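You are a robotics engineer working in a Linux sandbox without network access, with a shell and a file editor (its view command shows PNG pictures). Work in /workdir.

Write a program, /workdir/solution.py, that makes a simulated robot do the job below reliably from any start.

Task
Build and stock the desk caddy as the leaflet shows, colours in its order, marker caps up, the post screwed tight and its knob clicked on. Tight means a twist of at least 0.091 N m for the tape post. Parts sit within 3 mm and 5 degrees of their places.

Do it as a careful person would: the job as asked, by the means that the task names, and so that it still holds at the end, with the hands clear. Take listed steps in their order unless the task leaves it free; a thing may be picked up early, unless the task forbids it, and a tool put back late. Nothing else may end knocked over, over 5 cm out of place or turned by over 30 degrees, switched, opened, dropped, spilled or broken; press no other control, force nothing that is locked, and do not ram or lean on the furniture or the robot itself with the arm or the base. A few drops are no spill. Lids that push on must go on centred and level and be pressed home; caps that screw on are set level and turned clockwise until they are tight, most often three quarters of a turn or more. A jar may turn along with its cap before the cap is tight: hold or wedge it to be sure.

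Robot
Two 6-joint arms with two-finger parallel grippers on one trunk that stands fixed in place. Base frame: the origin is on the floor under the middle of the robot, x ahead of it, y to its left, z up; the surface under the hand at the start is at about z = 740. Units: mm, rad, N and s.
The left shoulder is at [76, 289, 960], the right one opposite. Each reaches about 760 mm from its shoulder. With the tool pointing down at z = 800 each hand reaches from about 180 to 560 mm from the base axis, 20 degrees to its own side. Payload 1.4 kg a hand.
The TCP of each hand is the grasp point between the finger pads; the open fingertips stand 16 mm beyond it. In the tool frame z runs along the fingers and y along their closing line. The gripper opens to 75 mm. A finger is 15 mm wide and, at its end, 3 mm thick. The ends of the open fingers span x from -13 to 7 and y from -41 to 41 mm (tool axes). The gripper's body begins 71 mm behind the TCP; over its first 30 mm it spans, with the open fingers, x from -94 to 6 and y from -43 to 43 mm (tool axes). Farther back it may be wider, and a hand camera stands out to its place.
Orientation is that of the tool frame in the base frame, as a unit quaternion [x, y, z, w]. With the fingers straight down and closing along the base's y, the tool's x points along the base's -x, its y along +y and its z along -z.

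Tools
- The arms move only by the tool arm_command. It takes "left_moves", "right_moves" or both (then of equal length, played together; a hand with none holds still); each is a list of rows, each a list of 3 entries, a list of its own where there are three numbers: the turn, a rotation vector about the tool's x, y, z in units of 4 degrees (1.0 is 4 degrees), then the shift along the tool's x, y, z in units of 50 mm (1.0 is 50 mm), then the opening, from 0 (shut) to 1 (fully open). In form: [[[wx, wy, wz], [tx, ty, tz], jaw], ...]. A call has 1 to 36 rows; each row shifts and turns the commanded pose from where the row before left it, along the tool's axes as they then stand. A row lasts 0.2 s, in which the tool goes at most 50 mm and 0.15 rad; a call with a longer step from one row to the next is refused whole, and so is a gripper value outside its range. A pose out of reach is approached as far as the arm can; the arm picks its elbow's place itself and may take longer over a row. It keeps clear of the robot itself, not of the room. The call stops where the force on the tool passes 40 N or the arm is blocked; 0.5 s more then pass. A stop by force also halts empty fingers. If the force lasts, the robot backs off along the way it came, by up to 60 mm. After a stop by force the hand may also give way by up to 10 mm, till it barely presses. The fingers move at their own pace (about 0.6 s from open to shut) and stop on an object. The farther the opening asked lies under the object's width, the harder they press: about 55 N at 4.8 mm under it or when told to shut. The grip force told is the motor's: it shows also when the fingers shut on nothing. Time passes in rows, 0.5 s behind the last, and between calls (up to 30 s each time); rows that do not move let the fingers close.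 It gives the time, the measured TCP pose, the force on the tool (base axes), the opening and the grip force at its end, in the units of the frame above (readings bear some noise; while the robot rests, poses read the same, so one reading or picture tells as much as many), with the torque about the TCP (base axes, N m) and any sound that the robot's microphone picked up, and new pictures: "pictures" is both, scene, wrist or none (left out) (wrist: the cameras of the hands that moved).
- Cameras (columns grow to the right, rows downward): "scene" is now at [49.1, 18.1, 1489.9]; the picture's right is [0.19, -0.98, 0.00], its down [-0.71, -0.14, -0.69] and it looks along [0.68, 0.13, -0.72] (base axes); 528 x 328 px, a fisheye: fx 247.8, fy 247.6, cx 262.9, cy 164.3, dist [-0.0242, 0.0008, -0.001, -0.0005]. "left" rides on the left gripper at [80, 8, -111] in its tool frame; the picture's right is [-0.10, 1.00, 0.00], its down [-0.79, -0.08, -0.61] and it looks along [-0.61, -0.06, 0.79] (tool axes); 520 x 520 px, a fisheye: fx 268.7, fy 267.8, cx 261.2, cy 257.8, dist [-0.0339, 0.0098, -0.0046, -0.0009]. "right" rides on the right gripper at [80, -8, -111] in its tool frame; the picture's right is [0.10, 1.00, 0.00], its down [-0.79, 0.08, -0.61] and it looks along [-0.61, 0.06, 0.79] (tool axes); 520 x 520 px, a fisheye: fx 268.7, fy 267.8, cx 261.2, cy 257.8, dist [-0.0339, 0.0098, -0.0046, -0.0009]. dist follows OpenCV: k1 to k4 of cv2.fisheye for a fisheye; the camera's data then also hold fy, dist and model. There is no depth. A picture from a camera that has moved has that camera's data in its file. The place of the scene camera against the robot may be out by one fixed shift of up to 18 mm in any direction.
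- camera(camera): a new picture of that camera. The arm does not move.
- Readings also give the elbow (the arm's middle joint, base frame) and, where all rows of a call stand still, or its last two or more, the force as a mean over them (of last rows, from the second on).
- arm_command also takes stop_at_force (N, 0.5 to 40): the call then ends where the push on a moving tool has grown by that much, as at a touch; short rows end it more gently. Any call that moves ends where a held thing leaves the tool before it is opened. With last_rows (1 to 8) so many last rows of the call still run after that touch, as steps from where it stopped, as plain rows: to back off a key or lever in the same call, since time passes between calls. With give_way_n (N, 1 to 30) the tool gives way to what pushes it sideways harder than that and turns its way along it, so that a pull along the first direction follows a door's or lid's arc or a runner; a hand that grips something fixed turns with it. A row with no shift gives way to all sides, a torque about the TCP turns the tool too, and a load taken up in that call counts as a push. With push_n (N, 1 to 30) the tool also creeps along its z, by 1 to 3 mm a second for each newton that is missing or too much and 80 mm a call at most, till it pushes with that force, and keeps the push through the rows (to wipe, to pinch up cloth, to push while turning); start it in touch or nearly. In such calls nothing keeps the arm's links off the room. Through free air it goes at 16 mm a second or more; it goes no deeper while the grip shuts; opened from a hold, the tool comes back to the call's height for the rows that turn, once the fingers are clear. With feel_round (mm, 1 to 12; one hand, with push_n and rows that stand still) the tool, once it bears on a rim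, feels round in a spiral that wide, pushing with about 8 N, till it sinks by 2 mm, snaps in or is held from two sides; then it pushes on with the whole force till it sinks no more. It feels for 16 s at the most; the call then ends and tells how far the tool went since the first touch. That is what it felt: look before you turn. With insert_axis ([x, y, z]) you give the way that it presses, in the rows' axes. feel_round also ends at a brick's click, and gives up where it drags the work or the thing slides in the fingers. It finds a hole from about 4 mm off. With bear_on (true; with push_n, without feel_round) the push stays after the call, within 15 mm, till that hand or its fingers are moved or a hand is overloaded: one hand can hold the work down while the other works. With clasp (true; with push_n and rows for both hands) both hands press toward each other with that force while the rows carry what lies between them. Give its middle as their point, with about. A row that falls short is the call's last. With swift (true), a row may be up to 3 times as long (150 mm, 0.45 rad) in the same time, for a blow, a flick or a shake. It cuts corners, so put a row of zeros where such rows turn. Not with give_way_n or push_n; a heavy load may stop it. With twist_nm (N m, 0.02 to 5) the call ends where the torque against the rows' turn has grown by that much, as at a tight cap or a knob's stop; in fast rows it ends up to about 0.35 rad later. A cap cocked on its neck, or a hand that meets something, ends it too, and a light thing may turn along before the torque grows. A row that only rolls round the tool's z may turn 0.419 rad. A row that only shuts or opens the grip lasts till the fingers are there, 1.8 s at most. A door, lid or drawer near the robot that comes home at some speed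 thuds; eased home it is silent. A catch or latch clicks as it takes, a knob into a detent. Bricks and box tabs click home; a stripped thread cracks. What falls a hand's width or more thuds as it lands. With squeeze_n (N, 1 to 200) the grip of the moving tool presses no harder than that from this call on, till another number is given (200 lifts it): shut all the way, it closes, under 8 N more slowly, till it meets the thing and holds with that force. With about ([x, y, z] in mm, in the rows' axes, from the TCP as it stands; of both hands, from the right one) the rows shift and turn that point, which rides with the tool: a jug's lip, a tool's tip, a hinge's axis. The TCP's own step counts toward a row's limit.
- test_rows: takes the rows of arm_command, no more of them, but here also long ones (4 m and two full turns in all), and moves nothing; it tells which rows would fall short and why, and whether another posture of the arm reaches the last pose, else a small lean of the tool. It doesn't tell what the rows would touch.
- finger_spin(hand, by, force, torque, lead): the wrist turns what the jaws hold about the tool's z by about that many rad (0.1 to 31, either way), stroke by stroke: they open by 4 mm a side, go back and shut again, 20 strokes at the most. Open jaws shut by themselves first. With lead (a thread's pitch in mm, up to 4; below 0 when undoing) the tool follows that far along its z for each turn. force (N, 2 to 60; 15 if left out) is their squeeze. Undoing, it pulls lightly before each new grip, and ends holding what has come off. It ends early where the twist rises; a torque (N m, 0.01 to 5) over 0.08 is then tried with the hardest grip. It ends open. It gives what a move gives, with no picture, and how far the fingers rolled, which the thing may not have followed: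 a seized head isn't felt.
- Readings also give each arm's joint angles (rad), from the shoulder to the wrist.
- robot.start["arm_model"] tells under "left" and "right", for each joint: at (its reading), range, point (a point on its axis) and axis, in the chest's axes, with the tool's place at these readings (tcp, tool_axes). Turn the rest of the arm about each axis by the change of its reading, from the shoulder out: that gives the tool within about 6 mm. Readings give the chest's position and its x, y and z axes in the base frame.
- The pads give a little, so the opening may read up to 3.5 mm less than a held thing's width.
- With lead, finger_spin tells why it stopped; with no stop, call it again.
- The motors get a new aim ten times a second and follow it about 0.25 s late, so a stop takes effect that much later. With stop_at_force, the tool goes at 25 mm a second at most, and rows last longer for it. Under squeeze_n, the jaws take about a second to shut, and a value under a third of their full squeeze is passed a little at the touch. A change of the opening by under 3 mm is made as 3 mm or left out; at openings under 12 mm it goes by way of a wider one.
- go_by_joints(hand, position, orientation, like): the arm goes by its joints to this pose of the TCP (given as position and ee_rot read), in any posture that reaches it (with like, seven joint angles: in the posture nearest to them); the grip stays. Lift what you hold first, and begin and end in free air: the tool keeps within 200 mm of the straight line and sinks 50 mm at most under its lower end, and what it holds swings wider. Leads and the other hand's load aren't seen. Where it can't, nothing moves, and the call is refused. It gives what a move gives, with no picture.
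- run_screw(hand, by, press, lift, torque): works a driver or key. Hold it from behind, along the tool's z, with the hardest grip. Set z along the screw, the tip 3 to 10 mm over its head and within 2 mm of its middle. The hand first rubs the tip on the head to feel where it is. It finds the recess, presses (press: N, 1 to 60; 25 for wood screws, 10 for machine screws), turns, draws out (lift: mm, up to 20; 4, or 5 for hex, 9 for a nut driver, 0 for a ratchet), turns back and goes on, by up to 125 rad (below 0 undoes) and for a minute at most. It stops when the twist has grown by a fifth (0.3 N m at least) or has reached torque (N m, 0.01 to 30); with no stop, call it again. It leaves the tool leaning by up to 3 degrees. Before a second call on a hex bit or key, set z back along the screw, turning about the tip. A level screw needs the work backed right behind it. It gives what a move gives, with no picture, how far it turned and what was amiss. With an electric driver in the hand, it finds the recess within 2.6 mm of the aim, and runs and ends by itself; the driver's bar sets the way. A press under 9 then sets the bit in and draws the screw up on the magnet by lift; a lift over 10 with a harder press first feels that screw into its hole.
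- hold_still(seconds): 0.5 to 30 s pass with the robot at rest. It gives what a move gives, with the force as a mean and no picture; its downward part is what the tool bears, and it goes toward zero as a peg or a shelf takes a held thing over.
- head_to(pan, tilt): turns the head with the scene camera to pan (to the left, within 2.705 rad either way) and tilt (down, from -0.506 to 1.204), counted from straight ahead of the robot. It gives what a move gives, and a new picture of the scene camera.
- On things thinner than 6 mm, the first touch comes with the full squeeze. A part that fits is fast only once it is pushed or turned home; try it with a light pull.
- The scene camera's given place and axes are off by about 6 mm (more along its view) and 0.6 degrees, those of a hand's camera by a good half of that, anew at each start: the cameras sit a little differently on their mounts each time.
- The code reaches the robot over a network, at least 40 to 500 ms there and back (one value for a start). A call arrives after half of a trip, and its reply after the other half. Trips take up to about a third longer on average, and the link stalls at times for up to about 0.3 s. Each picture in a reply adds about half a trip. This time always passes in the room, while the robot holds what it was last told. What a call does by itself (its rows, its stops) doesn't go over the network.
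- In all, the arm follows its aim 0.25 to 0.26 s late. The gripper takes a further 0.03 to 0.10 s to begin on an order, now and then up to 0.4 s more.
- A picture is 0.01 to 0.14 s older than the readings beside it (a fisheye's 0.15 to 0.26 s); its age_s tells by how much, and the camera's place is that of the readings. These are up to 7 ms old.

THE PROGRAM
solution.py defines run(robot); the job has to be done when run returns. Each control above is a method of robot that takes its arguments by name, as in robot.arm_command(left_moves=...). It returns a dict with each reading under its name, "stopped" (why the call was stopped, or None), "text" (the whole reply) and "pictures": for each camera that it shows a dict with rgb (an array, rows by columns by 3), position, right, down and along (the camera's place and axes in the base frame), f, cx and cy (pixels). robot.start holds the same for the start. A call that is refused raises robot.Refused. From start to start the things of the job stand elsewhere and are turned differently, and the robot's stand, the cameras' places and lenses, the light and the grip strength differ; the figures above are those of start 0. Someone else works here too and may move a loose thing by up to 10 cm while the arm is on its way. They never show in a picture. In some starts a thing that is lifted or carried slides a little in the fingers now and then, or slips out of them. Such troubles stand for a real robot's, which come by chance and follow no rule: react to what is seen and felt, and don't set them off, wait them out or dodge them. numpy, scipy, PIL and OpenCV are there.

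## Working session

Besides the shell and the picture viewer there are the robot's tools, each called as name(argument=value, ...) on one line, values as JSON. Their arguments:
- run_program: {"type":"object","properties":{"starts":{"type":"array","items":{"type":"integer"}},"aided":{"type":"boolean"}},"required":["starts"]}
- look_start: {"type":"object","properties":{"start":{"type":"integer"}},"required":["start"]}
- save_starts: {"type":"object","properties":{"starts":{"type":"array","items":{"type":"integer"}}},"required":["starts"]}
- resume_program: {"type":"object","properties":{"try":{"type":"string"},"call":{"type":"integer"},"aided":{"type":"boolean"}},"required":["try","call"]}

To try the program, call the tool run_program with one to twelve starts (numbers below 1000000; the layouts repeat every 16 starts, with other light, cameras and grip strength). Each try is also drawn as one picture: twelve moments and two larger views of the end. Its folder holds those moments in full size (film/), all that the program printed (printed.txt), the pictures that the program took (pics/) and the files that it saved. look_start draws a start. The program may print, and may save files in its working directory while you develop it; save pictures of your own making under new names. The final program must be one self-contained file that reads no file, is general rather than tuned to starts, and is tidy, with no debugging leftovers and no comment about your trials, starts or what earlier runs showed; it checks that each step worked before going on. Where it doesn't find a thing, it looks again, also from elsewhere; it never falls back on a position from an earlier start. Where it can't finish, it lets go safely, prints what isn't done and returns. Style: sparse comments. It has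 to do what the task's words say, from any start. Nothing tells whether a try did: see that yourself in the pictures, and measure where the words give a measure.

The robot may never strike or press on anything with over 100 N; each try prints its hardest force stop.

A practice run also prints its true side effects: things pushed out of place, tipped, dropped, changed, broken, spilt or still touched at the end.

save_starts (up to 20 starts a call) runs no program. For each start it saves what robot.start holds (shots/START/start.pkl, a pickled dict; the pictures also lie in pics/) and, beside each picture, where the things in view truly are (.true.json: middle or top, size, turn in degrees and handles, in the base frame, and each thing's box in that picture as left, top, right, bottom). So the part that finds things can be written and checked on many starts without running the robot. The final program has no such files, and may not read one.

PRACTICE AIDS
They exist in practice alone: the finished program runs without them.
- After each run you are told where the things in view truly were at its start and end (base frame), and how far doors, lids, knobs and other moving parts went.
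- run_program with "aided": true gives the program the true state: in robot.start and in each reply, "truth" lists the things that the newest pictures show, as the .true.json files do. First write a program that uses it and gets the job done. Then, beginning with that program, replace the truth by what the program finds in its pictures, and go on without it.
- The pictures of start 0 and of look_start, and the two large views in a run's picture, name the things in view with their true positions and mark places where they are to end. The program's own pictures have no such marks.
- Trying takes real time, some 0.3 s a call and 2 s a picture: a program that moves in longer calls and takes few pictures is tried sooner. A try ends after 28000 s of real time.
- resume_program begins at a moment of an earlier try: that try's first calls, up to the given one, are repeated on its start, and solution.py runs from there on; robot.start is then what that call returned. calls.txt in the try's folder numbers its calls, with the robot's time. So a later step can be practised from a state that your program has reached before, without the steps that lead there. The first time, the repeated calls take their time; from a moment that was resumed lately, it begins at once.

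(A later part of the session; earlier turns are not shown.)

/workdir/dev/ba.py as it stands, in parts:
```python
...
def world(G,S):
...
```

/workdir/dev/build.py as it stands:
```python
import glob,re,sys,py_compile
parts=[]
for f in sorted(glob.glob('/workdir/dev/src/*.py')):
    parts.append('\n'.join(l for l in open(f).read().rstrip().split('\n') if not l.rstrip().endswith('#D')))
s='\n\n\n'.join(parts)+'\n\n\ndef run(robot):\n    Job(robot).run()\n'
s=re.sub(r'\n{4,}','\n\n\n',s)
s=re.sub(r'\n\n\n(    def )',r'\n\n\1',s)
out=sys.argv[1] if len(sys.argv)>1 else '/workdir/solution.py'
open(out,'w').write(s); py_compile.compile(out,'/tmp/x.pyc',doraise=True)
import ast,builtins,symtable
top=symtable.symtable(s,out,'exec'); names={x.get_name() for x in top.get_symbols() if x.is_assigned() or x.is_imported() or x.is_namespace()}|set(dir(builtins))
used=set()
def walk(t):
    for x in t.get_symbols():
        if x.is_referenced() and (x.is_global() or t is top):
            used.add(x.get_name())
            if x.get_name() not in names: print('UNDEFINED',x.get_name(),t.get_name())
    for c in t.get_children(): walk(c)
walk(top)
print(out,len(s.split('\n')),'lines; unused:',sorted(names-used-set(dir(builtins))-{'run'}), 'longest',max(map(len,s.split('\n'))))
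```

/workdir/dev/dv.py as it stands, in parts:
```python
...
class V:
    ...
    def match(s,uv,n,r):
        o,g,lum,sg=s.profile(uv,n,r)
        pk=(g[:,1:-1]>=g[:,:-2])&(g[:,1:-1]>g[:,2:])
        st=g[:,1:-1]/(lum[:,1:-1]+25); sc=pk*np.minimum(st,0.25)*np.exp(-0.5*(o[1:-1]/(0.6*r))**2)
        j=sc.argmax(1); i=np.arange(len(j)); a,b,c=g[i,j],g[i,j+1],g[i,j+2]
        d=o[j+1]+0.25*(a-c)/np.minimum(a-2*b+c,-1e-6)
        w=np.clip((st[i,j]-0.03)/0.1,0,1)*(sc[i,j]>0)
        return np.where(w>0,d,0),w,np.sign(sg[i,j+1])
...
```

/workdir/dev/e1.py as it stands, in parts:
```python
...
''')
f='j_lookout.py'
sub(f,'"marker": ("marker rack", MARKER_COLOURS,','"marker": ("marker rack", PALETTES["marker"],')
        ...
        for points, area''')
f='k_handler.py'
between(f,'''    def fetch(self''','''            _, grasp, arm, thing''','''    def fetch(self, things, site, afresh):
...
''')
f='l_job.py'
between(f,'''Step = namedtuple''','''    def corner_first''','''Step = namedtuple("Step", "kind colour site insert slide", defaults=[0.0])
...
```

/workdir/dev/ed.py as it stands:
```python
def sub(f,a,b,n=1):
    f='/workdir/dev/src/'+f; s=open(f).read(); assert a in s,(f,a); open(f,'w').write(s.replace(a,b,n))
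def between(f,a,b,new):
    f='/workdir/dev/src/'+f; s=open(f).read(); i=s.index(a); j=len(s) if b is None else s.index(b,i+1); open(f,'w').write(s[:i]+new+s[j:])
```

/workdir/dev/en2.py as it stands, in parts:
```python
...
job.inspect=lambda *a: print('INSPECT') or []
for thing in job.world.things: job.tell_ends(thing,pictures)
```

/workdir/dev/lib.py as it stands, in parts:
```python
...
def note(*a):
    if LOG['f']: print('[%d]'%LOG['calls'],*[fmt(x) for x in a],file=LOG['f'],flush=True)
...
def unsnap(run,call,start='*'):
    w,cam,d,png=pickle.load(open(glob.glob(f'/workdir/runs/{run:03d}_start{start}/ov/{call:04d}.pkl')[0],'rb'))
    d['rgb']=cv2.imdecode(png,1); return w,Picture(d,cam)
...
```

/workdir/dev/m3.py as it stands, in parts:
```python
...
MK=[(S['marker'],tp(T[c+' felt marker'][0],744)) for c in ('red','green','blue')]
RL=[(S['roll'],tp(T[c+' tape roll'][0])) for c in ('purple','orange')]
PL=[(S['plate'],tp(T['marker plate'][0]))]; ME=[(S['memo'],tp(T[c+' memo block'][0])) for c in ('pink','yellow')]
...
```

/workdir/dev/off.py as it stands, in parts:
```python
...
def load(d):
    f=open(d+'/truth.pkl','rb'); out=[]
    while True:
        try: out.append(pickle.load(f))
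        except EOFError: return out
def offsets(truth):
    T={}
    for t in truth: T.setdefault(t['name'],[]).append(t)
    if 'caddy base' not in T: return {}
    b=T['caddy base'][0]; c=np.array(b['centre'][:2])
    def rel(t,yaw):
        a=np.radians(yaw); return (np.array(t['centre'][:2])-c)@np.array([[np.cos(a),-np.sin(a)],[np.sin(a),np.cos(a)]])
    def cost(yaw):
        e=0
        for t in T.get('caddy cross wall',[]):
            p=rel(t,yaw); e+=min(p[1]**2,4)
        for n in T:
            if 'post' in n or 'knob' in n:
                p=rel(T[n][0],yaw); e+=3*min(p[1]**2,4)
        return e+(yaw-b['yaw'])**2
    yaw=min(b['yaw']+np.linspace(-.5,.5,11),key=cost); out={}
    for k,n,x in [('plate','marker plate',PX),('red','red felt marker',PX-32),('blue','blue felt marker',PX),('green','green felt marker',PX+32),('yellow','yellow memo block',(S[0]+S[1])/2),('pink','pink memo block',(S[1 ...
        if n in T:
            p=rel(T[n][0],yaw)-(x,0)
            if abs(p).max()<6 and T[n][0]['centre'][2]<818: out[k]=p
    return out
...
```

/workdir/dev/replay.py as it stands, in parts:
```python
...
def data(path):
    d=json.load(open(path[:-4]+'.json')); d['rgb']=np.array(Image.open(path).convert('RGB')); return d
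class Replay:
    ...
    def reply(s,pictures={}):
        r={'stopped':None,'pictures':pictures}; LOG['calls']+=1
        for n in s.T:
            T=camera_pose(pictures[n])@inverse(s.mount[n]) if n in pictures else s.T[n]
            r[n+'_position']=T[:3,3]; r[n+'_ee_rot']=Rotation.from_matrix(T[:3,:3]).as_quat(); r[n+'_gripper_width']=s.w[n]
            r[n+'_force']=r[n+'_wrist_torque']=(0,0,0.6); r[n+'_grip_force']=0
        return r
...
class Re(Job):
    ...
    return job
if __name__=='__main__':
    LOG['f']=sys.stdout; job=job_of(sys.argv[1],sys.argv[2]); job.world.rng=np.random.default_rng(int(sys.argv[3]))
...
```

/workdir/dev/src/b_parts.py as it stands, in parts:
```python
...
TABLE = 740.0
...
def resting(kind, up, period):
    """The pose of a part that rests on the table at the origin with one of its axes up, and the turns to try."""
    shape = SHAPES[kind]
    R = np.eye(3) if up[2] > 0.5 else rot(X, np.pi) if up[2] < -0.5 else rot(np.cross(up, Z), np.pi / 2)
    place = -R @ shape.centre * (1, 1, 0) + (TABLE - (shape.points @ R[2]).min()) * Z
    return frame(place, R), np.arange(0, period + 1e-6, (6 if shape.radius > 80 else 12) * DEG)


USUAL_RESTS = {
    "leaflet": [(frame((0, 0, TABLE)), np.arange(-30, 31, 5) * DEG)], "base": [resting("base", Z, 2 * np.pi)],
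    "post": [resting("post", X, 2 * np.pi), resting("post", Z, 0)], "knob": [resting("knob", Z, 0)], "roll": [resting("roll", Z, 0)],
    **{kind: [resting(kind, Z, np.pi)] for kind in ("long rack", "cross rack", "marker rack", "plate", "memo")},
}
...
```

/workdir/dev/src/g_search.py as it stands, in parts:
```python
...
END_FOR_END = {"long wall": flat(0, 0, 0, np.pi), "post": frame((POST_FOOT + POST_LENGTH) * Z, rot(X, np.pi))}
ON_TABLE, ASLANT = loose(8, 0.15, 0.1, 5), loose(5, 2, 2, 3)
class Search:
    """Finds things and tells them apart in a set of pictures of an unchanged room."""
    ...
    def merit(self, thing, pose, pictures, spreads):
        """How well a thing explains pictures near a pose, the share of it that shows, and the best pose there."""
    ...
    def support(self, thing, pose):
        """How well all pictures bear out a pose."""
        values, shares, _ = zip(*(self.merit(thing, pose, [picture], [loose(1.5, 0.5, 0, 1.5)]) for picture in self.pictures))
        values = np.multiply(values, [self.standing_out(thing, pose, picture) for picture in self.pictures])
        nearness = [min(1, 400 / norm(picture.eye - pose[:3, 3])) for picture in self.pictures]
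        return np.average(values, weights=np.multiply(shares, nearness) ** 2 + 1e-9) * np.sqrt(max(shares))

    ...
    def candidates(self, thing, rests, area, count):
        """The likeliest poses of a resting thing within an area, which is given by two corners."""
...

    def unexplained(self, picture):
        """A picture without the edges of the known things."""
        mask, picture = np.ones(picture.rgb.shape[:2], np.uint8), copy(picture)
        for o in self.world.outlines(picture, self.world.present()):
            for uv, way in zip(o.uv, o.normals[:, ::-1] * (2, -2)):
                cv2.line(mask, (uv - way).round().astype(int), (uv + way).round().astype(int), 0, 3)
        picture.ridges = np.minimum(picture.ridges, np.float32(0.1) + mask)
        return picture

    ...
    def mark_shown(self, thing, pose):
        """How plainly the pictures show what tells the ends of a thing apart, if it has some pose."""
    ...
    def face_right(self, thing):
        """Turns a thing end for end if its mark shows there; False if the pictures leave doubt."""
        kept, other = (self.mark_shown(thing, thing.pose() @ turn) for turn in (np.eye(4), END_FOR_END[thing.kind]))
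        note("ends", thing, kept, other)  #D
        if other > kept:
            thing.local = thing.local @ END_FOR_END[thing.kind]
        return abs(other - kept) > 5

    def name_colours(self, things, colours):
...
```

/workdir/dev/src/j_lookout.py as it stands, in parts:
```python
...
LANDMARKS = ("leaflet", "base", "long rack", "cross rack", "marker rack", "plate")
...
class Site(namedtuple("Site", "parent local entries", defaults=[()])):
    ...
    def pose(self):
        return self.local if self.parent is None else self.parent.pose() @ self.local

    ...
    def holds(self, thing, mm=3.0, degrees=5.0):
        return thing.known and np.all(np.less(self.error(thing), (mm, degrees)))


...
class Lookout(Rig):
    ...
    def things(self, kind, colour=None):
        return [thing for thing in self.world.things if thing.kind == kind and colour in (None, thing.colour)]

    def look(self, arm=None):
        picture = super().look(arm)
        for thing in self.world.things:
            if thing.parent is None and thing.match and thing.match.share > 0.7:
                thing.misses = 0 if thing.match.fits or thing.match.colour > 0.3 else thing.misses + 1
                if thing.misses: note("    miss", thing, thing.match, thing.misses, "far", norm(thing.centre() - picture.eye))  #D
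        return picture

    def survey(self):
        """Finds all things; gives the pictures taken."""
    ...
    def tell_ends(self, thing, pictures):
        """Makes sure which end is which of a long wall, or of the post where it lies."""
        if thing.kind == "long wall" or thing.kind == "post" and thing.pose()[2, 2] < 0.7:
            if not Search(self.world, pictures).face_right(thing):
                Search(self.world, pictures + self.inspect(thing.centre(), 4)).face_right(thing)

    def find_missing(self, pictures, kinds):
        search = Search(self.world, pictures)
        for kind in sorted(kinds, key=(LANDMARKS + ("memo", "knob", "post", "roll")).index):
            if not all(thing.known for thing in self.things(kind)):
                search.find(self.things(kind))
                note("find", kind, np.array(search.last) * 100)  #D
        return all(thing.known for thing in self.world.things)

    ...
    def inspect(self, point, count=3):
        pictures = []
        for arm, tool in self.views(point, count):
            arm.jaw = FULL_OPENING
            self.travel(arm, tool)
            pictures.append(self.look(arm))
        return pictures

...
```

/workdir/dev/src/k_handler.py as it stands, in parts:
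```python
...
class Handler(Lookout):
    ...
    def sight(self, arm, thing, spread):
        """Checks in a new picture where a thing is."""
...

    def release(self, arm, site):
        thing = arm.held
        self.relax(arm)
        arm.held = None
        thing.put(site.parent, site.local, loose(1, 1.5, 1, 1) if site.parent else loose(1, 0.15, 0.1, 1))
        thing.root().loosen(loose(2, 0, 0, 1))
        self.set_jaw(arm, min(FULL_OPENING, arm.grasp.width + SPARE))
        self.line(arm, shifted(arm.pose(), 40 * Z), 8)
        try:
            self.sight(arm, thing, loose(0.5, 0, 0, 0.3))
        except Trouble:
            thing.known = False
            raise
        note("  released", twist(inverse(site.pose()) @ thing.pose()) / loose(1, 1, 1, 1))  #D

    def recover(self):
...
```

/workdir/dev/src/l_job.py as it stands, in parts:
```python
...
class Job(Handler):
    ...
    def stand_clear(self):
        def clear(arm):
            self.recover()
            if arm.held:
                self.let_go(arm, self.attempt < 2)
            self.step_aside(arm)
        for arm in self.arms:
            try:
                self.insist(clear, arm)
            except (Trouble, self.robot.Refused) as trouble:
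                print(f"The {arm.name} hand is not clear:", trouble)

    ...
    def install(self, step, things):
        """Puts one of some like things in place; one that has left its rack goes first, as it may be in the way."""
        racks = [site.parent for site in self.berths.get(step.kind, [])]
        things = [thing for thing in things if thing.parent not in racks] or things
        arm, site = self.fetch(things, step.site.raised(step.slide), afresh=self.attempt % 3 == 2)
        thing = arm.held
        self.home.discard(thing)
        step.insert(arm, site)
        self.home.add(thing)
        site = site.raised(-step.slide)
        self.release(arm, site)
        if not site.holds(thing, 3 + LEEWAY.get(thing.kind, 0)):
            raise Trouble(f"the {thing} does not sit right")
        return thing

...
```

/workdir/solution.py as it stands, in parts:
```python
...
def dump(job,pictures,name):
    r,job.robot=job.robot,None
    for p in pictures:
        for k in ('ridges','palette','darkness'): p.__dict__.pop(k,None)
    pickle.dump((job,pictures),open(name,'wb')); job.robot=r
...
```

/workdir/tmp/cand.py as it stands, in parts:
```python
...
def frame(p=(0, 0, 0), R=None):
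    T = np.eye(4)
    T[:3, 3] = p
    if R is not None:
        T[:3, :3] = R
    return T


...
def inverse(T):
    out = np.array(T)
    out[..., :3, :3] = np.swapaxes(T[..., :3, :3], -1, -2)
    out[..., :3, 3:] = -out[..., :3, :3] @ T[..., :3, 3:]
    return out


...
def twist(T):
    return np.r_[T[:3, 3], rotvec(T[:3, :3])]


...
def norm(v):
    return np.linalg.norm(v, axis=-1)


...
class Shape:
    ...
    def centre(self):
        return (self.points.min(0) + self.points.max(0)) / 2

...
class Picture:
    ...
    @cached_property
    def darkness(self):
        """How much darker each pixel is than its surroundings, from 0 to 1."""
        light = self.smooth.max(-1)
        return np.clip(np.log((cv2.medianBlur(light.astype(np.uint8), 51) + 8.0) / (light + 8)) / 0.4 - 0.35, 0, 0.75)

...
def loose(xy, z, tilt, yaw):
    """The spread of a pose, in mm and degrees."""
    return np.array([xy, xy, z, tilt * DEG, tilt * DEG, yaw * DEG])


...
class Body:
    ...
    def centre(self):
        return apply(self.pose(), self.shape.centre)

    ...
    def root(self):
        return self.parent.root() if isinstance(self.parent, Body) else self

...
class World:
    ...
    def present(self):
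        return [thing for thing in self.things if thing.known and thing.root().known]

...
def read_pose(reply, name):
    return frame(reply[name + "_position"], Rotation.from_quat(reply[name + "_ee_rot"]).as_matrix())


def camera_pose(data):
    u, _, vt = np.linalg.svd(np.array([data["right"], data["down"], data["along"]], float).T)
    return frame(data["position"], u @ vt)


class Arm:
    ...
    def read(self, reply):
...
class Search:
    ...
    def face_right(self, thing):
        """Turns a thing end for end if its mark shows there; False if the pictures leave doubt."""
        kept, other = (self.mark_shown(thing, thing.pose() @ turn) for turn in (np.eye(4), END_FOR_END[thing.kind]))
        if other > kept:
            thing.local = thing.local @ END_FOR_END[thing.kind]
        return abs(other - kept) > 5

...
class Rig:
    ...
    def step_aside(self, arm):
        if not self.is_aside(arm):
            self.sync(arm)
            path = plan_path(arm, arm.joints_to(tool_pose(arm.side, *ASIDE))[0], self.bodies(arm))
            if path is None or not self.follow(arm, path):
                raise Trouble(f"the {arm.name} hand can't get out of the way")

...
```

View /workdir/tmp/a.png

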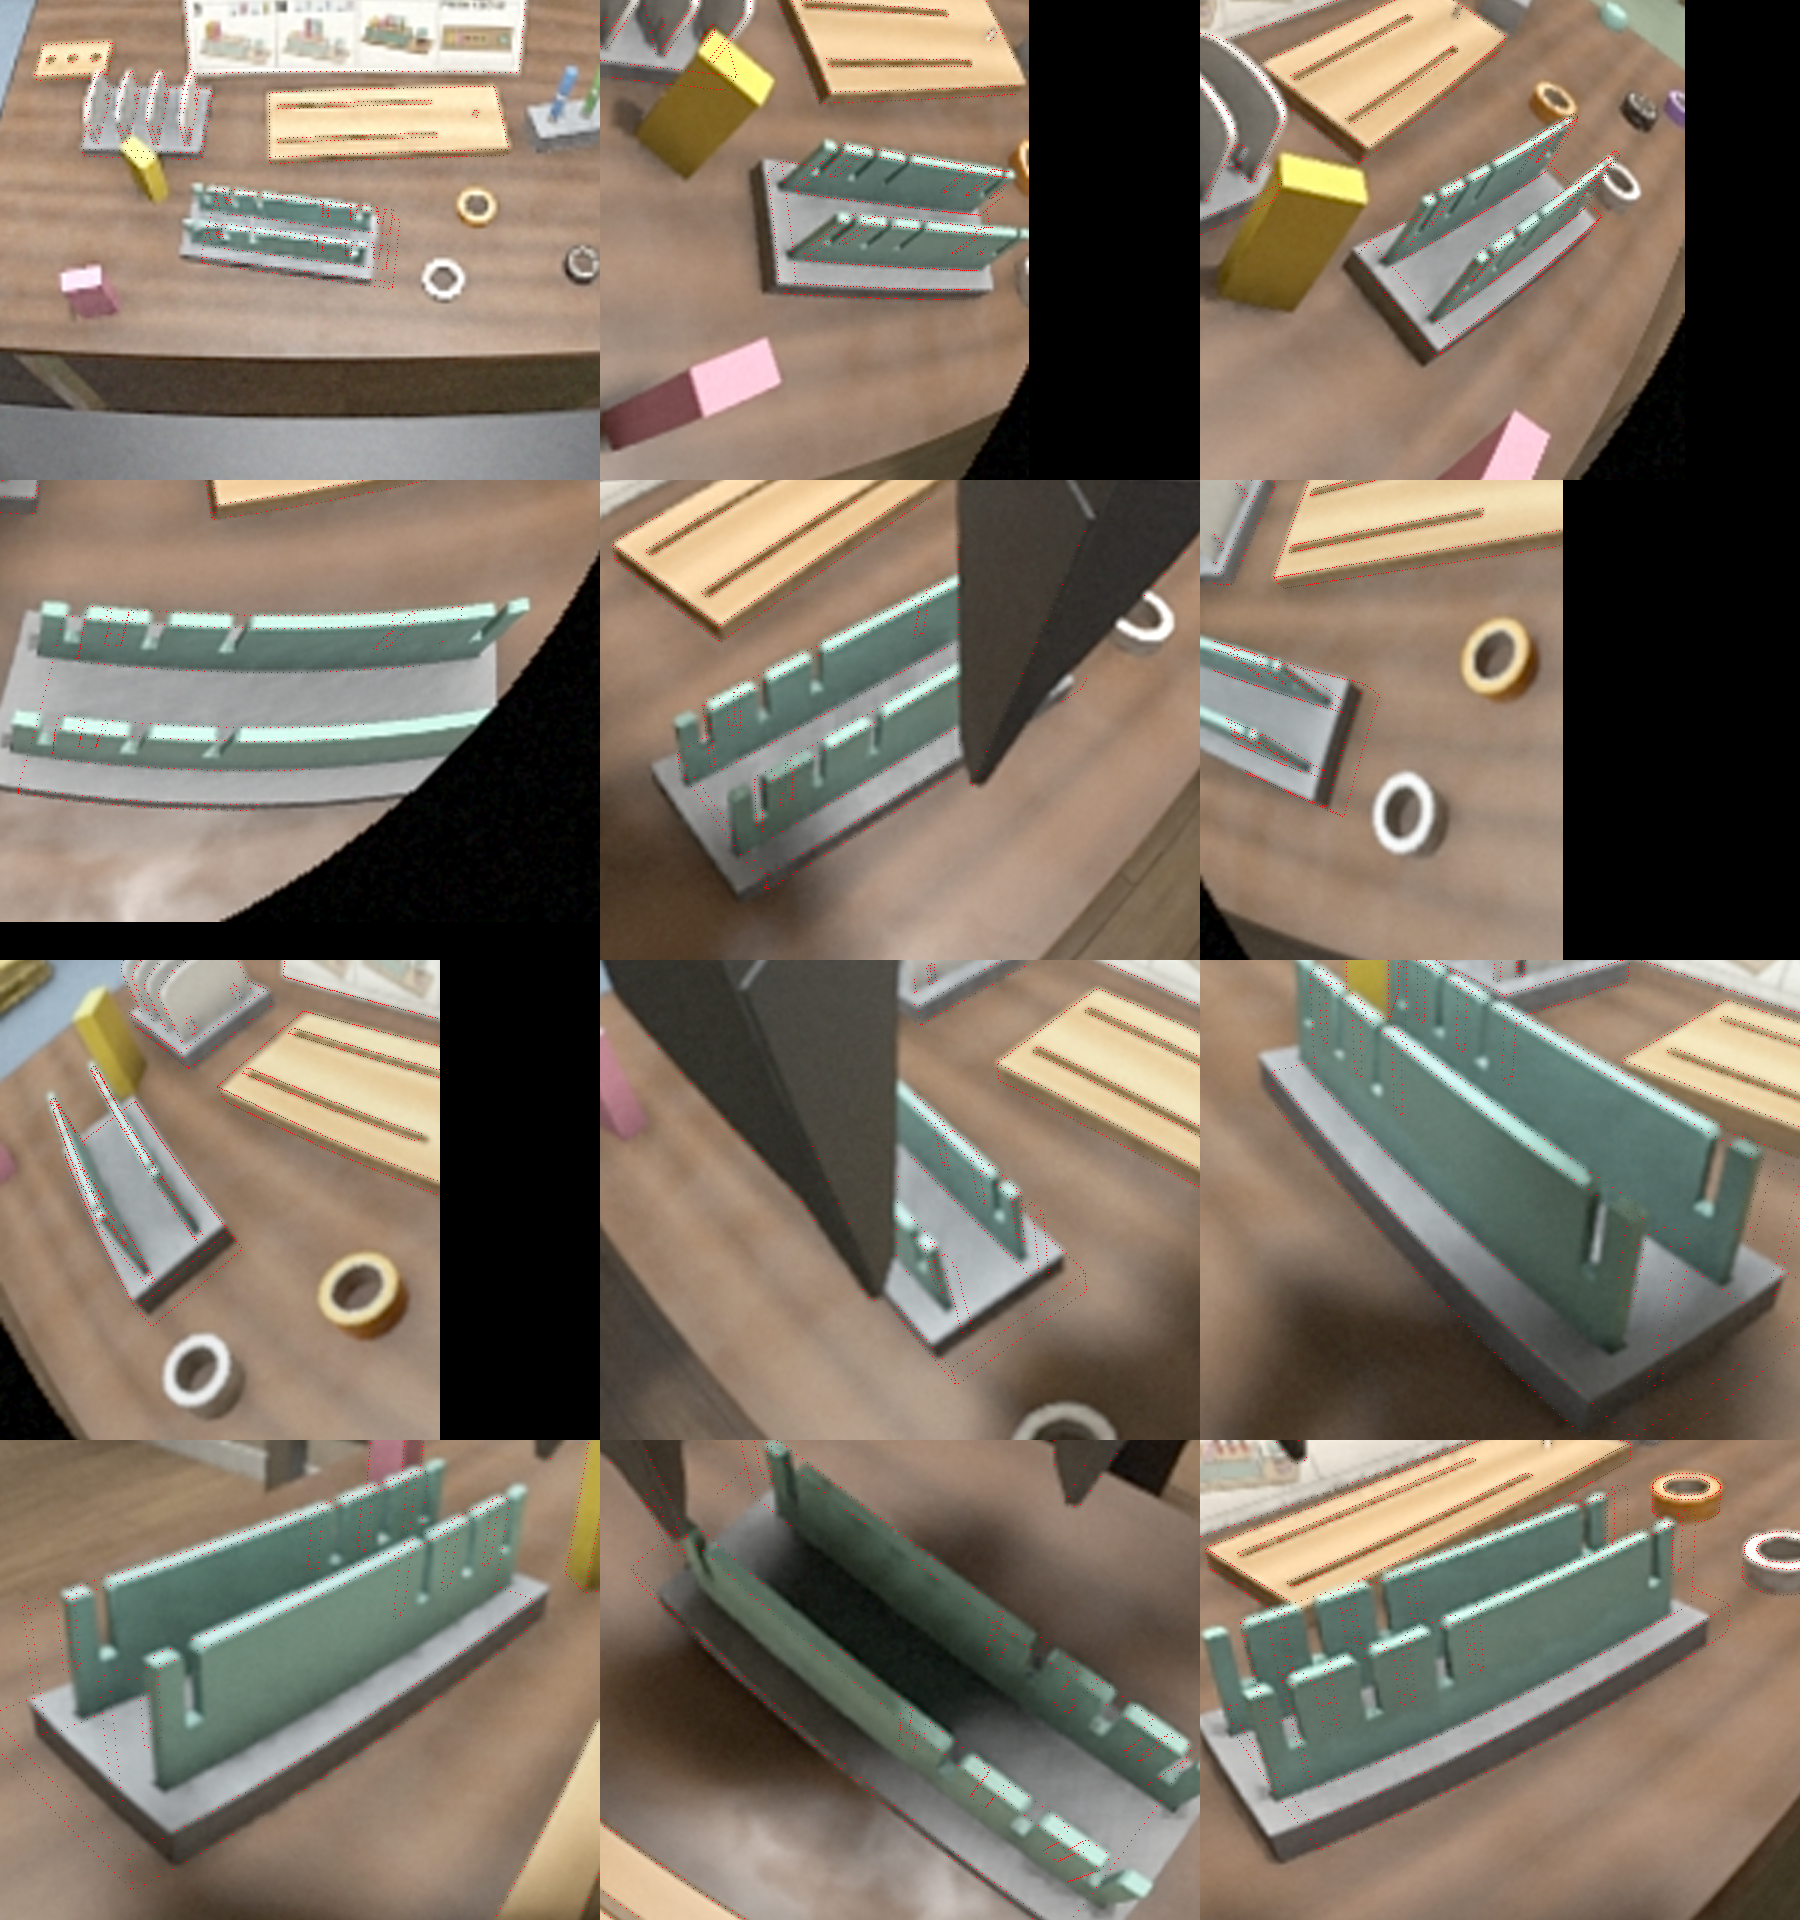

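```bash
cd /workdir; nproc; free -g | head -2; df -h . | tail -1; for d in runs/*; do if [ -f $d/pics/006_scene.png ] && [ -f $d/pics/010_left.png ]; then echo -n "$(basename $d) "; fi; done; echo; sed -n 110,177p dev/src/b_parts.py; sed -n 58,66p dev/src/g_search.py; python -c "
import json;print(json.load(open('shots/7/pics/000_scene.true.json')))" | cut -c1-900
```

```text
2
               total        used        free      shared  buff/cache   available
Mem:               3           0           3           0           0           3
/dev/vda        252G   16G   66G  20% /
050_start312 050_start313 050_start315 050_start320 050_start321 050_start323 050_start324 050_start326 050_start327 050_start329 050_start331 051_start327 051_start343 051_start359 051_start375 052_start400 052_start401 052_start402 052_start403 052_start404 052_start405 052_start406 052_start407 052_start409 052_start410 052_start411 052_start413 053_start416 053_start418 053_start420 053_start422 053_start423 053_start424 053_start426 053_start427 053_start428 053_start430 055_start432 055_start433 055_start434 055_start435 055_start436 055_start437 055_start438 055_start439 055_start440 055_start441 055_start442 055_start443 056_start439 
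    for z in (44.3, 76.6, 83.3):
        shape.circle(r, z, 0)
    for z in (52, 68, 92, 102, 112):
        shape.paint(r * spokes(10) + z * Z, spokes(10))
    return shape


def leaflet_shape():
    (w, h), (across, up, out) = LEAFLET_SIZE, LEAFLET_PLANE[:3, :3].T
    shape = Shape().prism(rectangle((-w / 2, 0), (w / 2, h)), -0.1, 0, (across, up, out))
    shape.fill(apply(LEAFLET_PLANE, corners((-w / 2, 0, -4), (w / 2, h, 0)))).fill(corners((2, -w / 2, 0), (LEAFLET_DEPTH, w / 2, 3)))
    shape.fill(np.r_[apply(LEAFLET_PLANE, grid((-w / 3, w / 3), (0, h), [-2])), grid([LEAFLET_DEPTH], (-w / 3, w / 3), [0])])
    return shape.paint(apply(LEAFLET_PLANE, grid(np.linspace(5 - w / 2, w / 2 - 5, 9), np.linspace(5, h - 5, 6), [0])), out)


def finger_shape(side):
    """One finger of the shut hand, in the tool's axes."""
    inner, outer = [(5.3, 0, 16), (7, 0, -2), (6.4, 3.4, -53)], [(6.2, 2.7, 16), (6.2, 7.6, -11.4), (6.5, 22.7, -48.6)]
    back = [(-3.2, 0, 16), (-15.4, 0, 3.3), (-37.3, 1.5, -21.2)]
    inner, outer, back = (np.array(P, float) * (1, side, 1) for P in (inner, outer, back))
    shape = Shape()
    for P, normal in ((outer, side * Y), (back, -side * Y), (inner, -side * Y)):
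        for a, b in zip(P, P[1:]):
            shape.line(a, b, normal, normal if P is back else X)
    shape.line(inner[0], outer[0], X, X, 1.0)
    shape.fill(np.r_[inner[:2], outer[:2], back[:2], np.array([(-3.2, 2.7, 16), (7, 0, -11), (-28, 0, -11), (-28, 6, -11)]) * (1, side, 1)])
    root = [(7, 0, -2), (6.2, 7.6, -11.4), (-28, 0, -11), (-28, 6, -11), (6.5, 4, -60), (6.5, 25, -60), (6.5, 22.7, -48.6), (-70, 4, -60),
            (-62, 25, -60), (-60, 3, -47), (-60, 12, -47)]
    shape.fill(np.array(root) * (1, side, 1))
    return shape.fill(corners((-96, 3 * side, -72), (5, 26 * side, -55)))


def palm_shape():
    shape = Shape().fill(corners((-96, -44, -84), (7, 44, -61))).fill(rod((-44, 0, -80), (-44, 0, -200), 32))
    shape.solids += CAMERA_SOLIDS
    return shape.fill(corners((-96, -18, -104), (-70, 18, -80)))


LEAFLET_PLANE = frame(R=rot(Y, LEAFLET_LEAN) @ np.array([-Y, Z, -X]).T)
SHAPES = {
    "base": base_shape(), "long wall": long_wall_shape(), "cross wall": cross_wall_shape(), "plate": plate_shape(),
    "post": post_shape(), "knob": knob_shape(), "roll": roll_shape(), "memo": memo_shape(), "marker": marker_shape(),
    "long rack": rack_shape(103, 38, 15.3, LONG_RACK, 94), "cross rack": rack_shape(48.2, 74.2, 15, CROSS_RACK, 39.5),
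    "marker rack": rack_shape(69.5, 21.8, 34.3),
    "leaflet": leaflet_shape(), "left finger": finger_shape(-1), "right finger": finger_shape(1), "palm": palm_shape(),
}


def resting(kind, up, period):
    """The pose of a part that rests on the table at the origin with one of its axes up, and the turns to try."""
    shape = SHAPES[kind]
    R = np.eye(3) if up[2] > 0.5 else rot(X, np.pi) if up[2] < -0.5 else rot(np.cross(up, Z), np.pi / 2)
    place = -R @ shape.centre * (1, 1, 0) + (TABLE - (shape.points @ R[2]).min()) * Z
    return frame(place, R), np.arange(0, period + 1e-6, (6 if shape.radius > 80 else 12) * DEG)


USUAL_RESTS = {
    "leaflet": [(frame((0, 0, TABLE)), np.arange(-30, 31, 5) * DEG)], "base": [resting("base", Z, 2 * np.pi)],
    "post": [resting("post", X, 2 * np.pi), resting("post", Z, 0)], "knob": [resting("knob", Z, 0)], "roll": [resting("roll", Z, 0)],
    **{kind: [resting(kind, Z, np.pi)] for kind in ("long rack", "cross rack", "marker rack", "plate", "memo")},
}
OTHER_RESTS = {
    "long wall": [resting("long wall", Y, 2 * np.pi), resting("long wall", Z, np.pi)],
    "cross wall": [resting("cross wall", Y, 2 * np.pi), resting("cross wall", Z, np.pi)],
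    "plate": [resting("plate", -Z, np.pi), resting("plate", Y, 2 * np.pi)], "marker": [resting("marker", X, 2 * np.pi)],
    "knob": [resting("knob", X, 2 * np.pi), resting("knob", -Z, 0)],
    "roll": [resting("roll", X, np.pi)], "memo": [resting("memo", up, np.pi) for up in (X, Y)],
}
            score[score > 0] = (score[score > 0] + 0.3) * (ridge + 0.04)
        enough = max(0.05, 0.3 * scores.max(initial=0))
        for _ in range(8):
            if scores.max(initial=0) > enough:
                i, j = np.unravel_index(scores.argmax(), scores.shape)
                scores[np.ix_(np.abs(wrap(turns - turns[i])) < 0.4, norm(places - places[j]) < 20)] = 0
                yield flat(*places[j], turns[i]) @ rest

    def merit(self, thing, pose, pictures, spreads):
{'time_s': 0.0, 'things': [{'name': 'caddy base', 'centre': [544.0, -81.0, 753.0], 'size': [282.0, 96.0, 26.0], 'yaw': -87.0, 'tilt': 0, 'foot_top_z': [740.0, 766.0], 'box': [244, 84, 320, 113]}, {'name': 'long caddy wall', 'centre': [367.0, 44.0, 772.0], 'size': [187.0, 5.0, 57.0], 'yaw': -98.0, 'tilt': 0, 'foot_top_z': [744.0, 801.0], 'box': [217, 130, 279, 146]}, {'name': 'long caddy wall', 'centre': [409.0, 38.0, 772.0], 'size': [187.0, 5.0, 57.0], 'yaw': -98.0, 'tilt': 0, 'foot_top_z': [744.0, 801.0], 'box': [219, 118, 280, 134]}, {'name': 'caddy cross wall', 'centre': [549.0, 266.0, 777.0], 'size': [78.0, 5.0, 66.0], 'yaw': -3.0, 'tilt': 0, 'foot_top_z': [744.0, 810.0], 'box': [182, 82, 192, 106]}, {'name': 'caddy cross wall', 'centre': [547.0, 228.0, 777.0], 'size': [78.0, 5.0, 66.0], 'yaw': -3.0, 'tilt': 0, 'foot_top_z': [744.0, 810.0], 'box': [193, 81, 201, 106]}, {'name': 'cadd
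```

```bash
cd /workdir; mkdir -p tmp/sv; cat > dev/sv1.py <<'EOF'
# stage 1: replay surveys of recorded tries up to the point where the ends are told
from replay import *
import contextlib,io
base=pickle.load(open('/workdir/shots/439/start.pkl','rb'))
MOUNT={n:inverse(read_pose(base,n))@camera_pose(base['pictures'][n]) for n in('left','right')}
def start_of(folder):
    st=dict(base); st['pictures']={n:data(f'{folder}/pics/000_{n}.png') for n in('left','right')}
    for n in MOUNT:
        T=camera_pose(st['pictures'][n])@inverse(MOUNT[n]); st[n+'_position']=T[:3,3]; st[n+'_ee_rot']=Rotation.from_matrix(T[:3,:3]).as_quat()
    return st
def fresh(folder,seed=0):
    job=Re(Replay(folder,start_of(folder))); job.world.rng=np.random.default_rng(seed)
    for a in job.arms: a.band=np.zeros(6)
    job.inspect=lambda *a:[]
    return job
NAMES={'caddy base':'base','long caddy wall':'long wall','caddy cross wall':'cross wall','marker plate':'plate','felt marker':'marker','memo block':'memo','tape roll':'roll'}
def misfits(job,layout):
    T={}
    for f in glob.glob(f'/workdir/shots/{layout}/pics/000_*.true.json'):
        for t in json.load(open(f))['things']:
            for k,v in NAMES.items():
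                if t['name'].endswith(k): T[(v,)+tuple(np.round(np.array(t['centre'][:2])/8))]=(v,np.array(t['centre'][:2]))
    P,Q,K=[],[],[]
    for kind,c in T.values():
        ps=[t.centre()[:2] for t in job.things(kind) if t.known and t.root().known]
        if ps: P.append(c); Q.append(min(ps,key=lambda p:norm(p-c))); K.append(kind)
    P,Q=np.array(P),np.array(Q); w=np.ones(len(P))
    for _ in range(8):
        p,q=np.average(P,0,w),np.average(Q,0,w); a=(P-p)@(1,1j); b=(Q-q)@(1,1j); r=np.sum(w*b*a.conj())/np.sum(w*abs(a)**2); e=abs(b-a*r); w=1/(1+(e/3)**2)
    return {k:round(float(max(x for x,kk in zip(e,K) if kk==k)),1) for k in dict.fromkeys(K)}
def pack(job,pictures,name):
    job.robot=None; job.__dict__.pop('inspect',None); job.__dict__.pop('tell_ends',None); job.__class__=Job
    for p in pictures:
        for k in ('ridges','palette','darkness','smooth'): p.__dict__.pop(k,None)
    pickle.dump((job,pictures),open(name,'wb'))
def unpack(name):
    job,pictures=pickle.load(open(name,'rb'))
    for p in pictures: p.smooth=cv2.GaussianBlur(p.rgb.astype(np.float32),(0,0),0.6)
    return job,pictures
if __name__=='__main__':
    for folder in sys.argv[1:]:
        name=folder.rstrip('/').split('/')[-1]; t0=time.time()
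        try:
            job=fresh(folder); job.tell_ends=lambda *a:None
            with contextlib.redirect_stdout(io.StringIO()): pictures=job.survey()
            print(name,'%.0fs'%(time.time()-t0),misfits(job,int(name.split('start')[1])%16),flush=True); pack(job,pictures,f'/workdir/tmp/sv/{name}.pkl')
        except Exception as e: print(name,'FAILED',repr(e),flush=True)
EOF
cd dev; L=$(for d in ../runs/*; do if [ -f $d/pics/006_scene.png ] && [ -f $d/pics/010_left.png ]; then echo $d; fi; done | sort -r); export OMP_NUM_THREADS=1 OPENBLAS_NUM_THREADS=1
(python sv1.py $(echo "$L" | awk 'NR%2==0') > ../tmp/sv_a.txt 2>&1 &) ; (python sv1.py $(echo "$L" | awk 'NR%2==1') > ../tmp/sv_b.txt 2>&1 &); sleep 500; cat ../tmp/sv_[ab].txt
```

```text
055_start443 77s {'base': 0.6, 'long wall': 0.8, 'cross wall': 0.5, 'plate': 0.5, 'marker': 1.1, 'memo': 1.2, 'roll': 3.7}
055_start441 119s {'base': 0.3, 'long wall': 0.6, 'cross wall': 1.0, 'plate': 0.8, 'marker': 0.6, 'memo': 1.0, 'roll': 1.9}
055_start439 138s {'base': 0.8, 'long wall': 17.8, 'cross wall': 0.9, 'plate': 0.9, 'marker': 0.8, 'memo': 1.7, 'roll': 2.2}
055_start437 121s {'base': 1.5, 'long wall': 1.1, 'cross wall': 1.0, 'plate': 0.4, 'marker': 1.3, 'memo': 1.6, 'roll': 2.3}
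056_start439 110s {'base': 0.3, 'long wall': 0.4, 'cross wall': 0.7, 'plate': 0.5, 'marker': 0.7, 'memo': 1.1, 'roll': 3.1}
055_start442 192s {'base': 1.8, 'long wall': 1.4, 'cross wall': 1.5, 'plate': 0.8, 'marker': 2.4, 'memo': 2.2, 'roll': 10.0}
055_start440 122s {'base': 0.6, 'long wall': 0.7, 'cross wall': 0.5, 'plate': 0.5, 'marker': 0.4, 'memo': 0.9, 'roll': 3.3}
```

```bash
cd /workdir/dev; cat > _e.py <<'EOF'
from ed import *
sub('b_parts.py','''    "leaflet": [(frame((0, 0, TABLE)), np.arange(-30, 31, 5) * DEG)], "base": [resting("base", Z, 2 * np.pi)],
''','''    "leaflet": [(frame((0, 0, TABLE)), np.arange(-30, 31, 5) * DEG)],
''')
sub('b_parts.py','''    **{kind: [resting(kind, Z, np.pi)] for kind in ("long rack", "cross rack", "marker rack", "plate", "memo")},
''','''    **{kind: [resting(kind, Z, 2 * np.pi)] for kind in ("base", "long rack")},
    **{kind: [resting(kind, Z, np.pi)] for kind in ("cross rack", "marker rack", "plate", "memo")},
''')
sub('g_search.py','''    def unexplained(self, picture):''','''    def revise(self, thing):
        """Moves a resting thing to a pose nearby that explains the pictures better: long edges alone also fit where it is not."""
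        here = thing.centre()[:2]
        poses = self.candidates(thing, USUAL_RESTS[thing.kind], (here - 80, here + 80), 5)
        values = [self.support(thing, pose) for pose in poses]
        note("revise", thing, self.support(thing, thing.pose()) * 100, np.array(values) * 100, np.array([norm(pose[:2, 3] - thing.pose()[:2, 3]) for pose in poses]))  #D
        if max(values, default=0) > 1.15 * self.support(thing, thing.pose()):
            thing.put(None, poses[np.argmax(values)], ON_TABLE)

    def unexplained(self, picture):''')
sub('g_search.py','''        return abs(other - kept) > 5
''','''        return min(max(kept, other), abs(other - kept)) > 5
''')
EOF
python _e.py; cat > sv2.py <<'EOF'
from sv1 import *
LOG['f']=sys.stdout
for f in sys.argv[1:]:
    job,pictures=unpack(f); name=f.split('/')[-1][:-4]; t0=time.time(); print('==',name)
    S=Search(job.world,pictures)
    for k in LANDMARKS[1:]: S.revise(job.things(k)[0])
    print('   %.0fs'%(time.time()-t0),misfits(job,int(name.split('start')[1])%16))
    for t in job.things('long wall'): Search(job.world,pictures).face_right(t)
    sys.stdout.flush()
EOF
export OMP_NUM_THREADS=1 OPENBLAS_NUM_THREADS=1; python sv2.py ../tmp/sv/055_start439.pkl ../tmp/sv/056_start439.pkl ../tmp/sv/055_start442.pkl
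```

```text
== 055_start439
[0] revise base 59.88 (60.7 59.6 52.2 51.5 56.3) (0.8 4.2 1.2 5.2 9.7)
[0] revise long rack 29.60 (42.7 41.9 43.3 26.6 42.6) (16.1 21.9 16.9 36.2 21.5)
[0] revise cross rack 33.97 (33.1 34.7 32.7 33.7 32.0) (1.3 0.0 1.9 1.9 0.9)
[0] revise marker rack 39.18 (40.9 39.9 9.6 38.8 38.9) (1.1 6.1 21.6 3.3 6.5)
[0] revise plate 48.68 (48.1 43.9 22.2 40.3 24.7) (0.4 1.9 27.8 7.6 30.1)
   61s {'base': 0.7, 'long wall': 1.0, 'cross wall': 0.9, 'plate': 0.8, 'marker': 0.8, 'memo': 1.7, 'roll': 2.1}
[0] ends long wall -1.27 45.13
[0] ends long wall 0.56 35.15
== 056_start439
[0] revise base 60.16 (59.6 59.7 51.6 51.1 45.7) (0.8 2.3 0.8 6.2 30.7)
[0] revise long rack 43.25 (42.1 42.2 43.0 43.1 41.4) (6.3 3.6 3.4 3.4 4.4)
[0] revise cross rack 32.74 (32.8 33.2 14.8 31.7 32.7) (1.2 1.4 36.9 5.0 3.1)
[0] revise marker rack 40.67 (40.7 39.2 21.2 28.4 7.8) (0.7 5.1 13.6 13.2 34.6)
[0] revise plate 48.90 (47.2 45.0 45.9 23.8 20.9) (1.5 2.8 2.0 28.5 31.2)
   64s {'base': 0.3, 'long wall': 0.4, 'cross wall': 0.7, 'plate': 0.5, 'marker': 0.7, 'memo': 1.1, 'roll': 3.1}
[0] ends long wall -1.39 46.30
[0] ends long wall 0.10 38.04
== 055_start442
[0] revise base 59.74 (60.3 50.1 44.4 44.8 47.0) (1.3 1.3 39.9 51.4 21.3)
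[0] revise long rack 36.18 (37.6 36.2 36.0 32.9 15.4) (0.9 0.4 4.1 4.6 59.8)
[0] revise cross rack 32.01 (32.9 32.1 19.3 19.3 13.1) (1.9 2.6 37.6 37.8 76.5)
[0] revise marker rack 39.68 (39.3 10.5 38.7 25.4 10.2) (0.7 61.2 7.5 14.6 70.2)
[0] revise plate 45.37 (44.7 16.9 22.6 23.0 14.2) (0.5 22.3 28.3 31.3 28.8)
   53s {'base': 1.8, 'long wall': 1.4, 'cross wall': 1.5, 'plate': 0.8, 'marker': 2.4, 'memo': 2.2, 'roll': 10.0}
[0] ends long wall 0.46 17.83
[0] ends long wall 0.53 5.69
```

```bash
cd /workdir/dev; cat > _e.py <<'EOF'
from ed import *
sub('g_search.py','''            thing.put(None, poses[np.argmax(values)], ON_TABLE)
''','''            thing.put(None, self.merit(thing, poses[np.argmax(values)], self.pictures, [loose(3, 0, 0, 2)])[2], ON_TABLE)
''')
sub('j_lookout.py','''            self.step_aside(arm)
        if not self.find_missing(pictures, USUAL_RESTS):''','''            self.step_aside(arm)
        search = Search(self.world, pictures)
        for thing in self.world.present():
            if thing.kind in LANDMARKS[1:]:
                search.revise(thing)
        if not self.find_missing(pictures, USUAL_RESTS):''')
sub('l_job.py','''        self.release(arm, site)
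        if not site.holds(thing, 3''','''        self.tell_ends(thing, [self.release(arm, site)])
        if not site.holds(thing, 3''')
sub('k_handler.py','''    def release(self, arm, site):
        thing = arm.held''','''    def release(self, arm, site):
        """Lets a thing go at its site; gives a picture of it there."""
        thing = arm.held''')
sub('k_handler.py','''            self.sight(arm, thing, loose(0.5, 0, 0, 0.3))
        except Trouble:
            thing.known = False
            raise
        note("  released", twist(inverse(site.pose()) @ thing.pose()) / loose(1, 1, 1, 1))  #D
''','''            picture = self.sight(arm, thing, loose(0.5, 0, 0, 0.3))
        except Trouble:
            thing.known = False
            raise
        note("  released", twist(inverse(site.pose()) @ thing.pose()) / loose(1, 1, 1, 1))  #D
        return picture
''')
EOF
python _e.py; cat > en3.py <<'EOF'
# evidence for the ends of a long wall in the picture taken at its release
from lib import *
import re
for d in sorted(glob.glob('/workdir/runs/05[123]_*')):
    lines=open(d+'/log.txt').read().split('\n'); out=[]
    for a,b in zip(lines,lines[1:]):
        if 'sight long wall' in a and 'released' in b:
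            call=int(re.match(r'\[(\d+)\]',a)[1])
            try: w,p=unsnap(int(d.split('/')[-1][:3]),call,d.split('start')[-1])
            except Exception as e: out.append('?'); continue
            w.look(p); ts=[t for t in w.things if t.kind=='long wall' and t.known]; t=min(ts,key=lambda t:norm((t.centre()-p.camera.parent.pose()[:3,3])[:2]*(3,1)))
            S=Search(w,[p]); out.append('%s %.1f/%.1f'%(t.parent.kind[:4],*[S.mark_shown(t,t.pose()@T) for T in (np.eye(4),END_FOR_END['long wall'])]))
    print(d.split('/')[-1],*out,sep='  ',flush=True)
EOF
python en3.py; cat ../tmp/sv_[ab].txt | wc -l
```

```text
051_start327  base 3.8/0.1  base -1.0/-0.1
051_start343  base 2.9/0.5  long 2.6/0.1  base 3.5/1.9
051_start359  base 3.6/-0.6  long -2.2/-0.7  long 3.0/-0.0  long 3.1/-0.2  long 4.6/0.2  long 4.0/-0.1  long 3.5/1.6  base 5.7/0.4
051_start375  base 3.5/-0.1  base 3.2/0.1
052_start400  base 9.7/0.1  base 10.8/0.1
052_start401  base 5.1/3.0  base 4.4/0.2
052_start402  base 3.3/-1.3  base 3.3/-0.8
052_start403  base -0.3/0.0  base 10.2/-0.8
052_start404  base 5.2/1.3  base 4.5/0.2
052_start405  base 5.8/-0.3  long 15.1/0.6  base 4.4/-1.1
052_start406  base 5.9/-0.8  base 12.6/1.0
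052_start407  base 1.2/-0.1  base 3.6/0.5
052_start409  base 1.5/0.2  base 11.4/0.4
052_start410  long 17.8/-2.0  long 5.3/0.9  base 3.6/0.8  base 16.2/0.7
052_start411  base 0.9/0.8
052_start413  base 3.9/1.0  base -1.9/-0.4
053_start416  base 8.8/-0.3  base 9.8/0.6
053_start418  base 2.2/-0.2  base 4.4/-0.8
053_start420  base 3.9/0.3  base 4.9/-0.5
053_start422  base 1.7/0.1  base 13.7/0.9
053_start423  base 2.3/0.1  base 5.0/-0.3
053_start424  base 4.6/0.4  base 12.4/-0.8
053_start425  base 4.5/-0.5  base 12.0/-0.1
053_start426  base 15.9/0.8  base 14.3/0.8
053_start427  base 3.5/0.1  base -0.7/0.1
053_start428  base 11.5/0.5  base 12.4/-1.2
053_start430  base 10.8/0.6  base 11.4/0.2
053_start431  base 10.7/-1.1  base 12.7/1.1
12
```

```bash
cd /workdir/dev; cat > _e.py <<'EOF'
from ed import *
sub('j_lookout.py','''            if not Search(self.world, pictures).face_right(thing):
                Search(self.world, pictures + self.inspect(thing.centre(), 4)).face_right(thing)
''','''            for count in (2, 4):
                if Search(self.world, pictures).face_right(thing):
                    return
                pictures = pictures + self.inspect(thing.centre(), count)
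            Search(self.world, pictures).face_right(thing)
''')
sub('g_search.py','''        if other > kept:
''','''        if other > kept + 2:
''')
EOF
python _e.py; python build.py ../tmp/cand.py; sleep 420; cat ../tmp/sv_[ab].txt
```

```text
UNDEFINED self top
../tmp/cand.py 2579 lines; unused: [] longest 161
055_start443 77s {'base': 0.6, 'long wall': 0.8, 'cross wall': 0.5, 'plate': 0.5, 'marker': 1.1, 'memo': 1.2, 'roll': 3.7}
055_start441 119s {'base': 0.3, 'long wall': 0.6, 'cross wall': 1.0, 'plate': 0.8, 'marker': 0.6, 'memo': 1.0, 'roll': 1.9}
055_start439 138s {'base': 0.8, 'long wall': 17.8, 'cross wall': 0.9, 'plate': 0.9, 'marker': 0.8, 'memo': 1.7, 'roll': 2.2}
055_start437 121s {'base': 1.5, 'long wall': 1.1, 'cross wall': 1.0, 'plate': 0.4, 'marker': 1.3, 'memo': 1.6, 'roll': 2.3}
055_start435 146s {'base': 0.2, 'long wall': 0.5, 'cross wall': 0.6, 'plate': 0.2, 'marker': 0.7, 'memo': 3.3, 'roll': 5.5}
055_start433 145s {'base': 0.3, 'long wall': 1.0, 'cross wall': 0.6, 'plate': 0.4, 'marker': 0.5, 'memo': 0.7, 'roll': 1.9}
053_start430 92s {'base': 0.3, 'long wall': 0.2, 'cross wall': 2.2, 'plate': 0.5, 'marker': 0.6, 'memo': 1.3, 'roll': 2.5}
053_start427 87s {'base': 0.7, 'long wall': 0.9, 'cross wall': 0.7, 'plate': 0.2, 'marker': 0.4, 'memo': 1.0, 'roll': 1.2}
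053_start424 87s {'base': 0.4, 'long wall': 0.4, 'cross wall': 0.3, 'plate': 0.1, 'marker': 0.8, 'memo': 1.2, 'roll': 3.9}
053_start422 98s {'base': 0.4, 'long wall': 0.8, 'cross wall': 0.5, 'plate': 0.4, 'marker': 0.5, 'memo': 1.6, 'roll': 4.8}
053_start418 119s {'base': 0.8, 'long wall': 0.8, 'cross wall': 0.6, 'plate': 0.1, 'marker': 0.9, 'memo': 1.0, 'roll': 4.2}
056_start439 110s {'base': 0.3, 'long wall': 0.4, 'cross wall': 0.7, 'plate': 0.5, 'marker': 0.7, 'memo': 1.1, 'roll': 3.1}
055_start442 192s {'base': 1.8, 'long wall': 1.4, 'cross wall': 1.5, 'plate': 0.8, 'marker': 2.4, 'memo': 2.2, 'roll': 10.0}
055_start440 122s {'base': 0.6, 'long wall': 0.7, 'cross wall': 0.5, 'plate': 0.5, 'marker': 0.4, 'memo': 0.9, 'roll': 3.3}
055_start438 81s {'base': 0.1, 'long wall': 0.3, 'cross wall': 0.7, 'plate': 0.7, 'marker': 0.3, 'memo': 0.5, 'roll': 6.2}
055_start436 152s {'base': 0.6, 'long wall': 0.6, 'cross wall': 0.9, 'plate': 0.7, 'marker': 0.6, 'memo': 0.7, 'roll': 3.9}
055_start434 127s {'base': 0.4, 'long wall': 0.7, 'cross wall': 0.8, 'plate': 0.3, 'marker': 0.6, 'memo': 3.8, 'roll': 0.8}
055_start432 108s {'base': 0.7, 'long wall': 0.5, 'cross wall': 0.6, 'plate': 0.7, 'marker': 0.5, 'memo': 1.8, 'roll': 2.5}
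053_start428 69s {'base': 0.5, 'long wall': 0.5, 'cross wall': 0.4, 'plate': 0.2, 'marker': 1.2, 'memo': 1.6, 'roll': 2.3}
053_start426 68s {'base': 1.6, 'long wall': 1.2, 'cross wall': 1.0, 'plate': 0.4, 'marker': 0.7, 'memo': 3.1, 'roll': 7.2}
053_start423 88s {'base': 0.5, 'long wall': 0.6, 'cross wall': 0.5, 'plate': 0.9, 'marker': 1.0, 'memo': 1.4, 'roll': 2.8}
053_start420 105s {'base': 0.7, 'long wall': 0.9, 'cross wall': 1.3, 'plate': 0.6, 'marker': 0.8, 'memo': 4.3, 'roll': 4.2}
```

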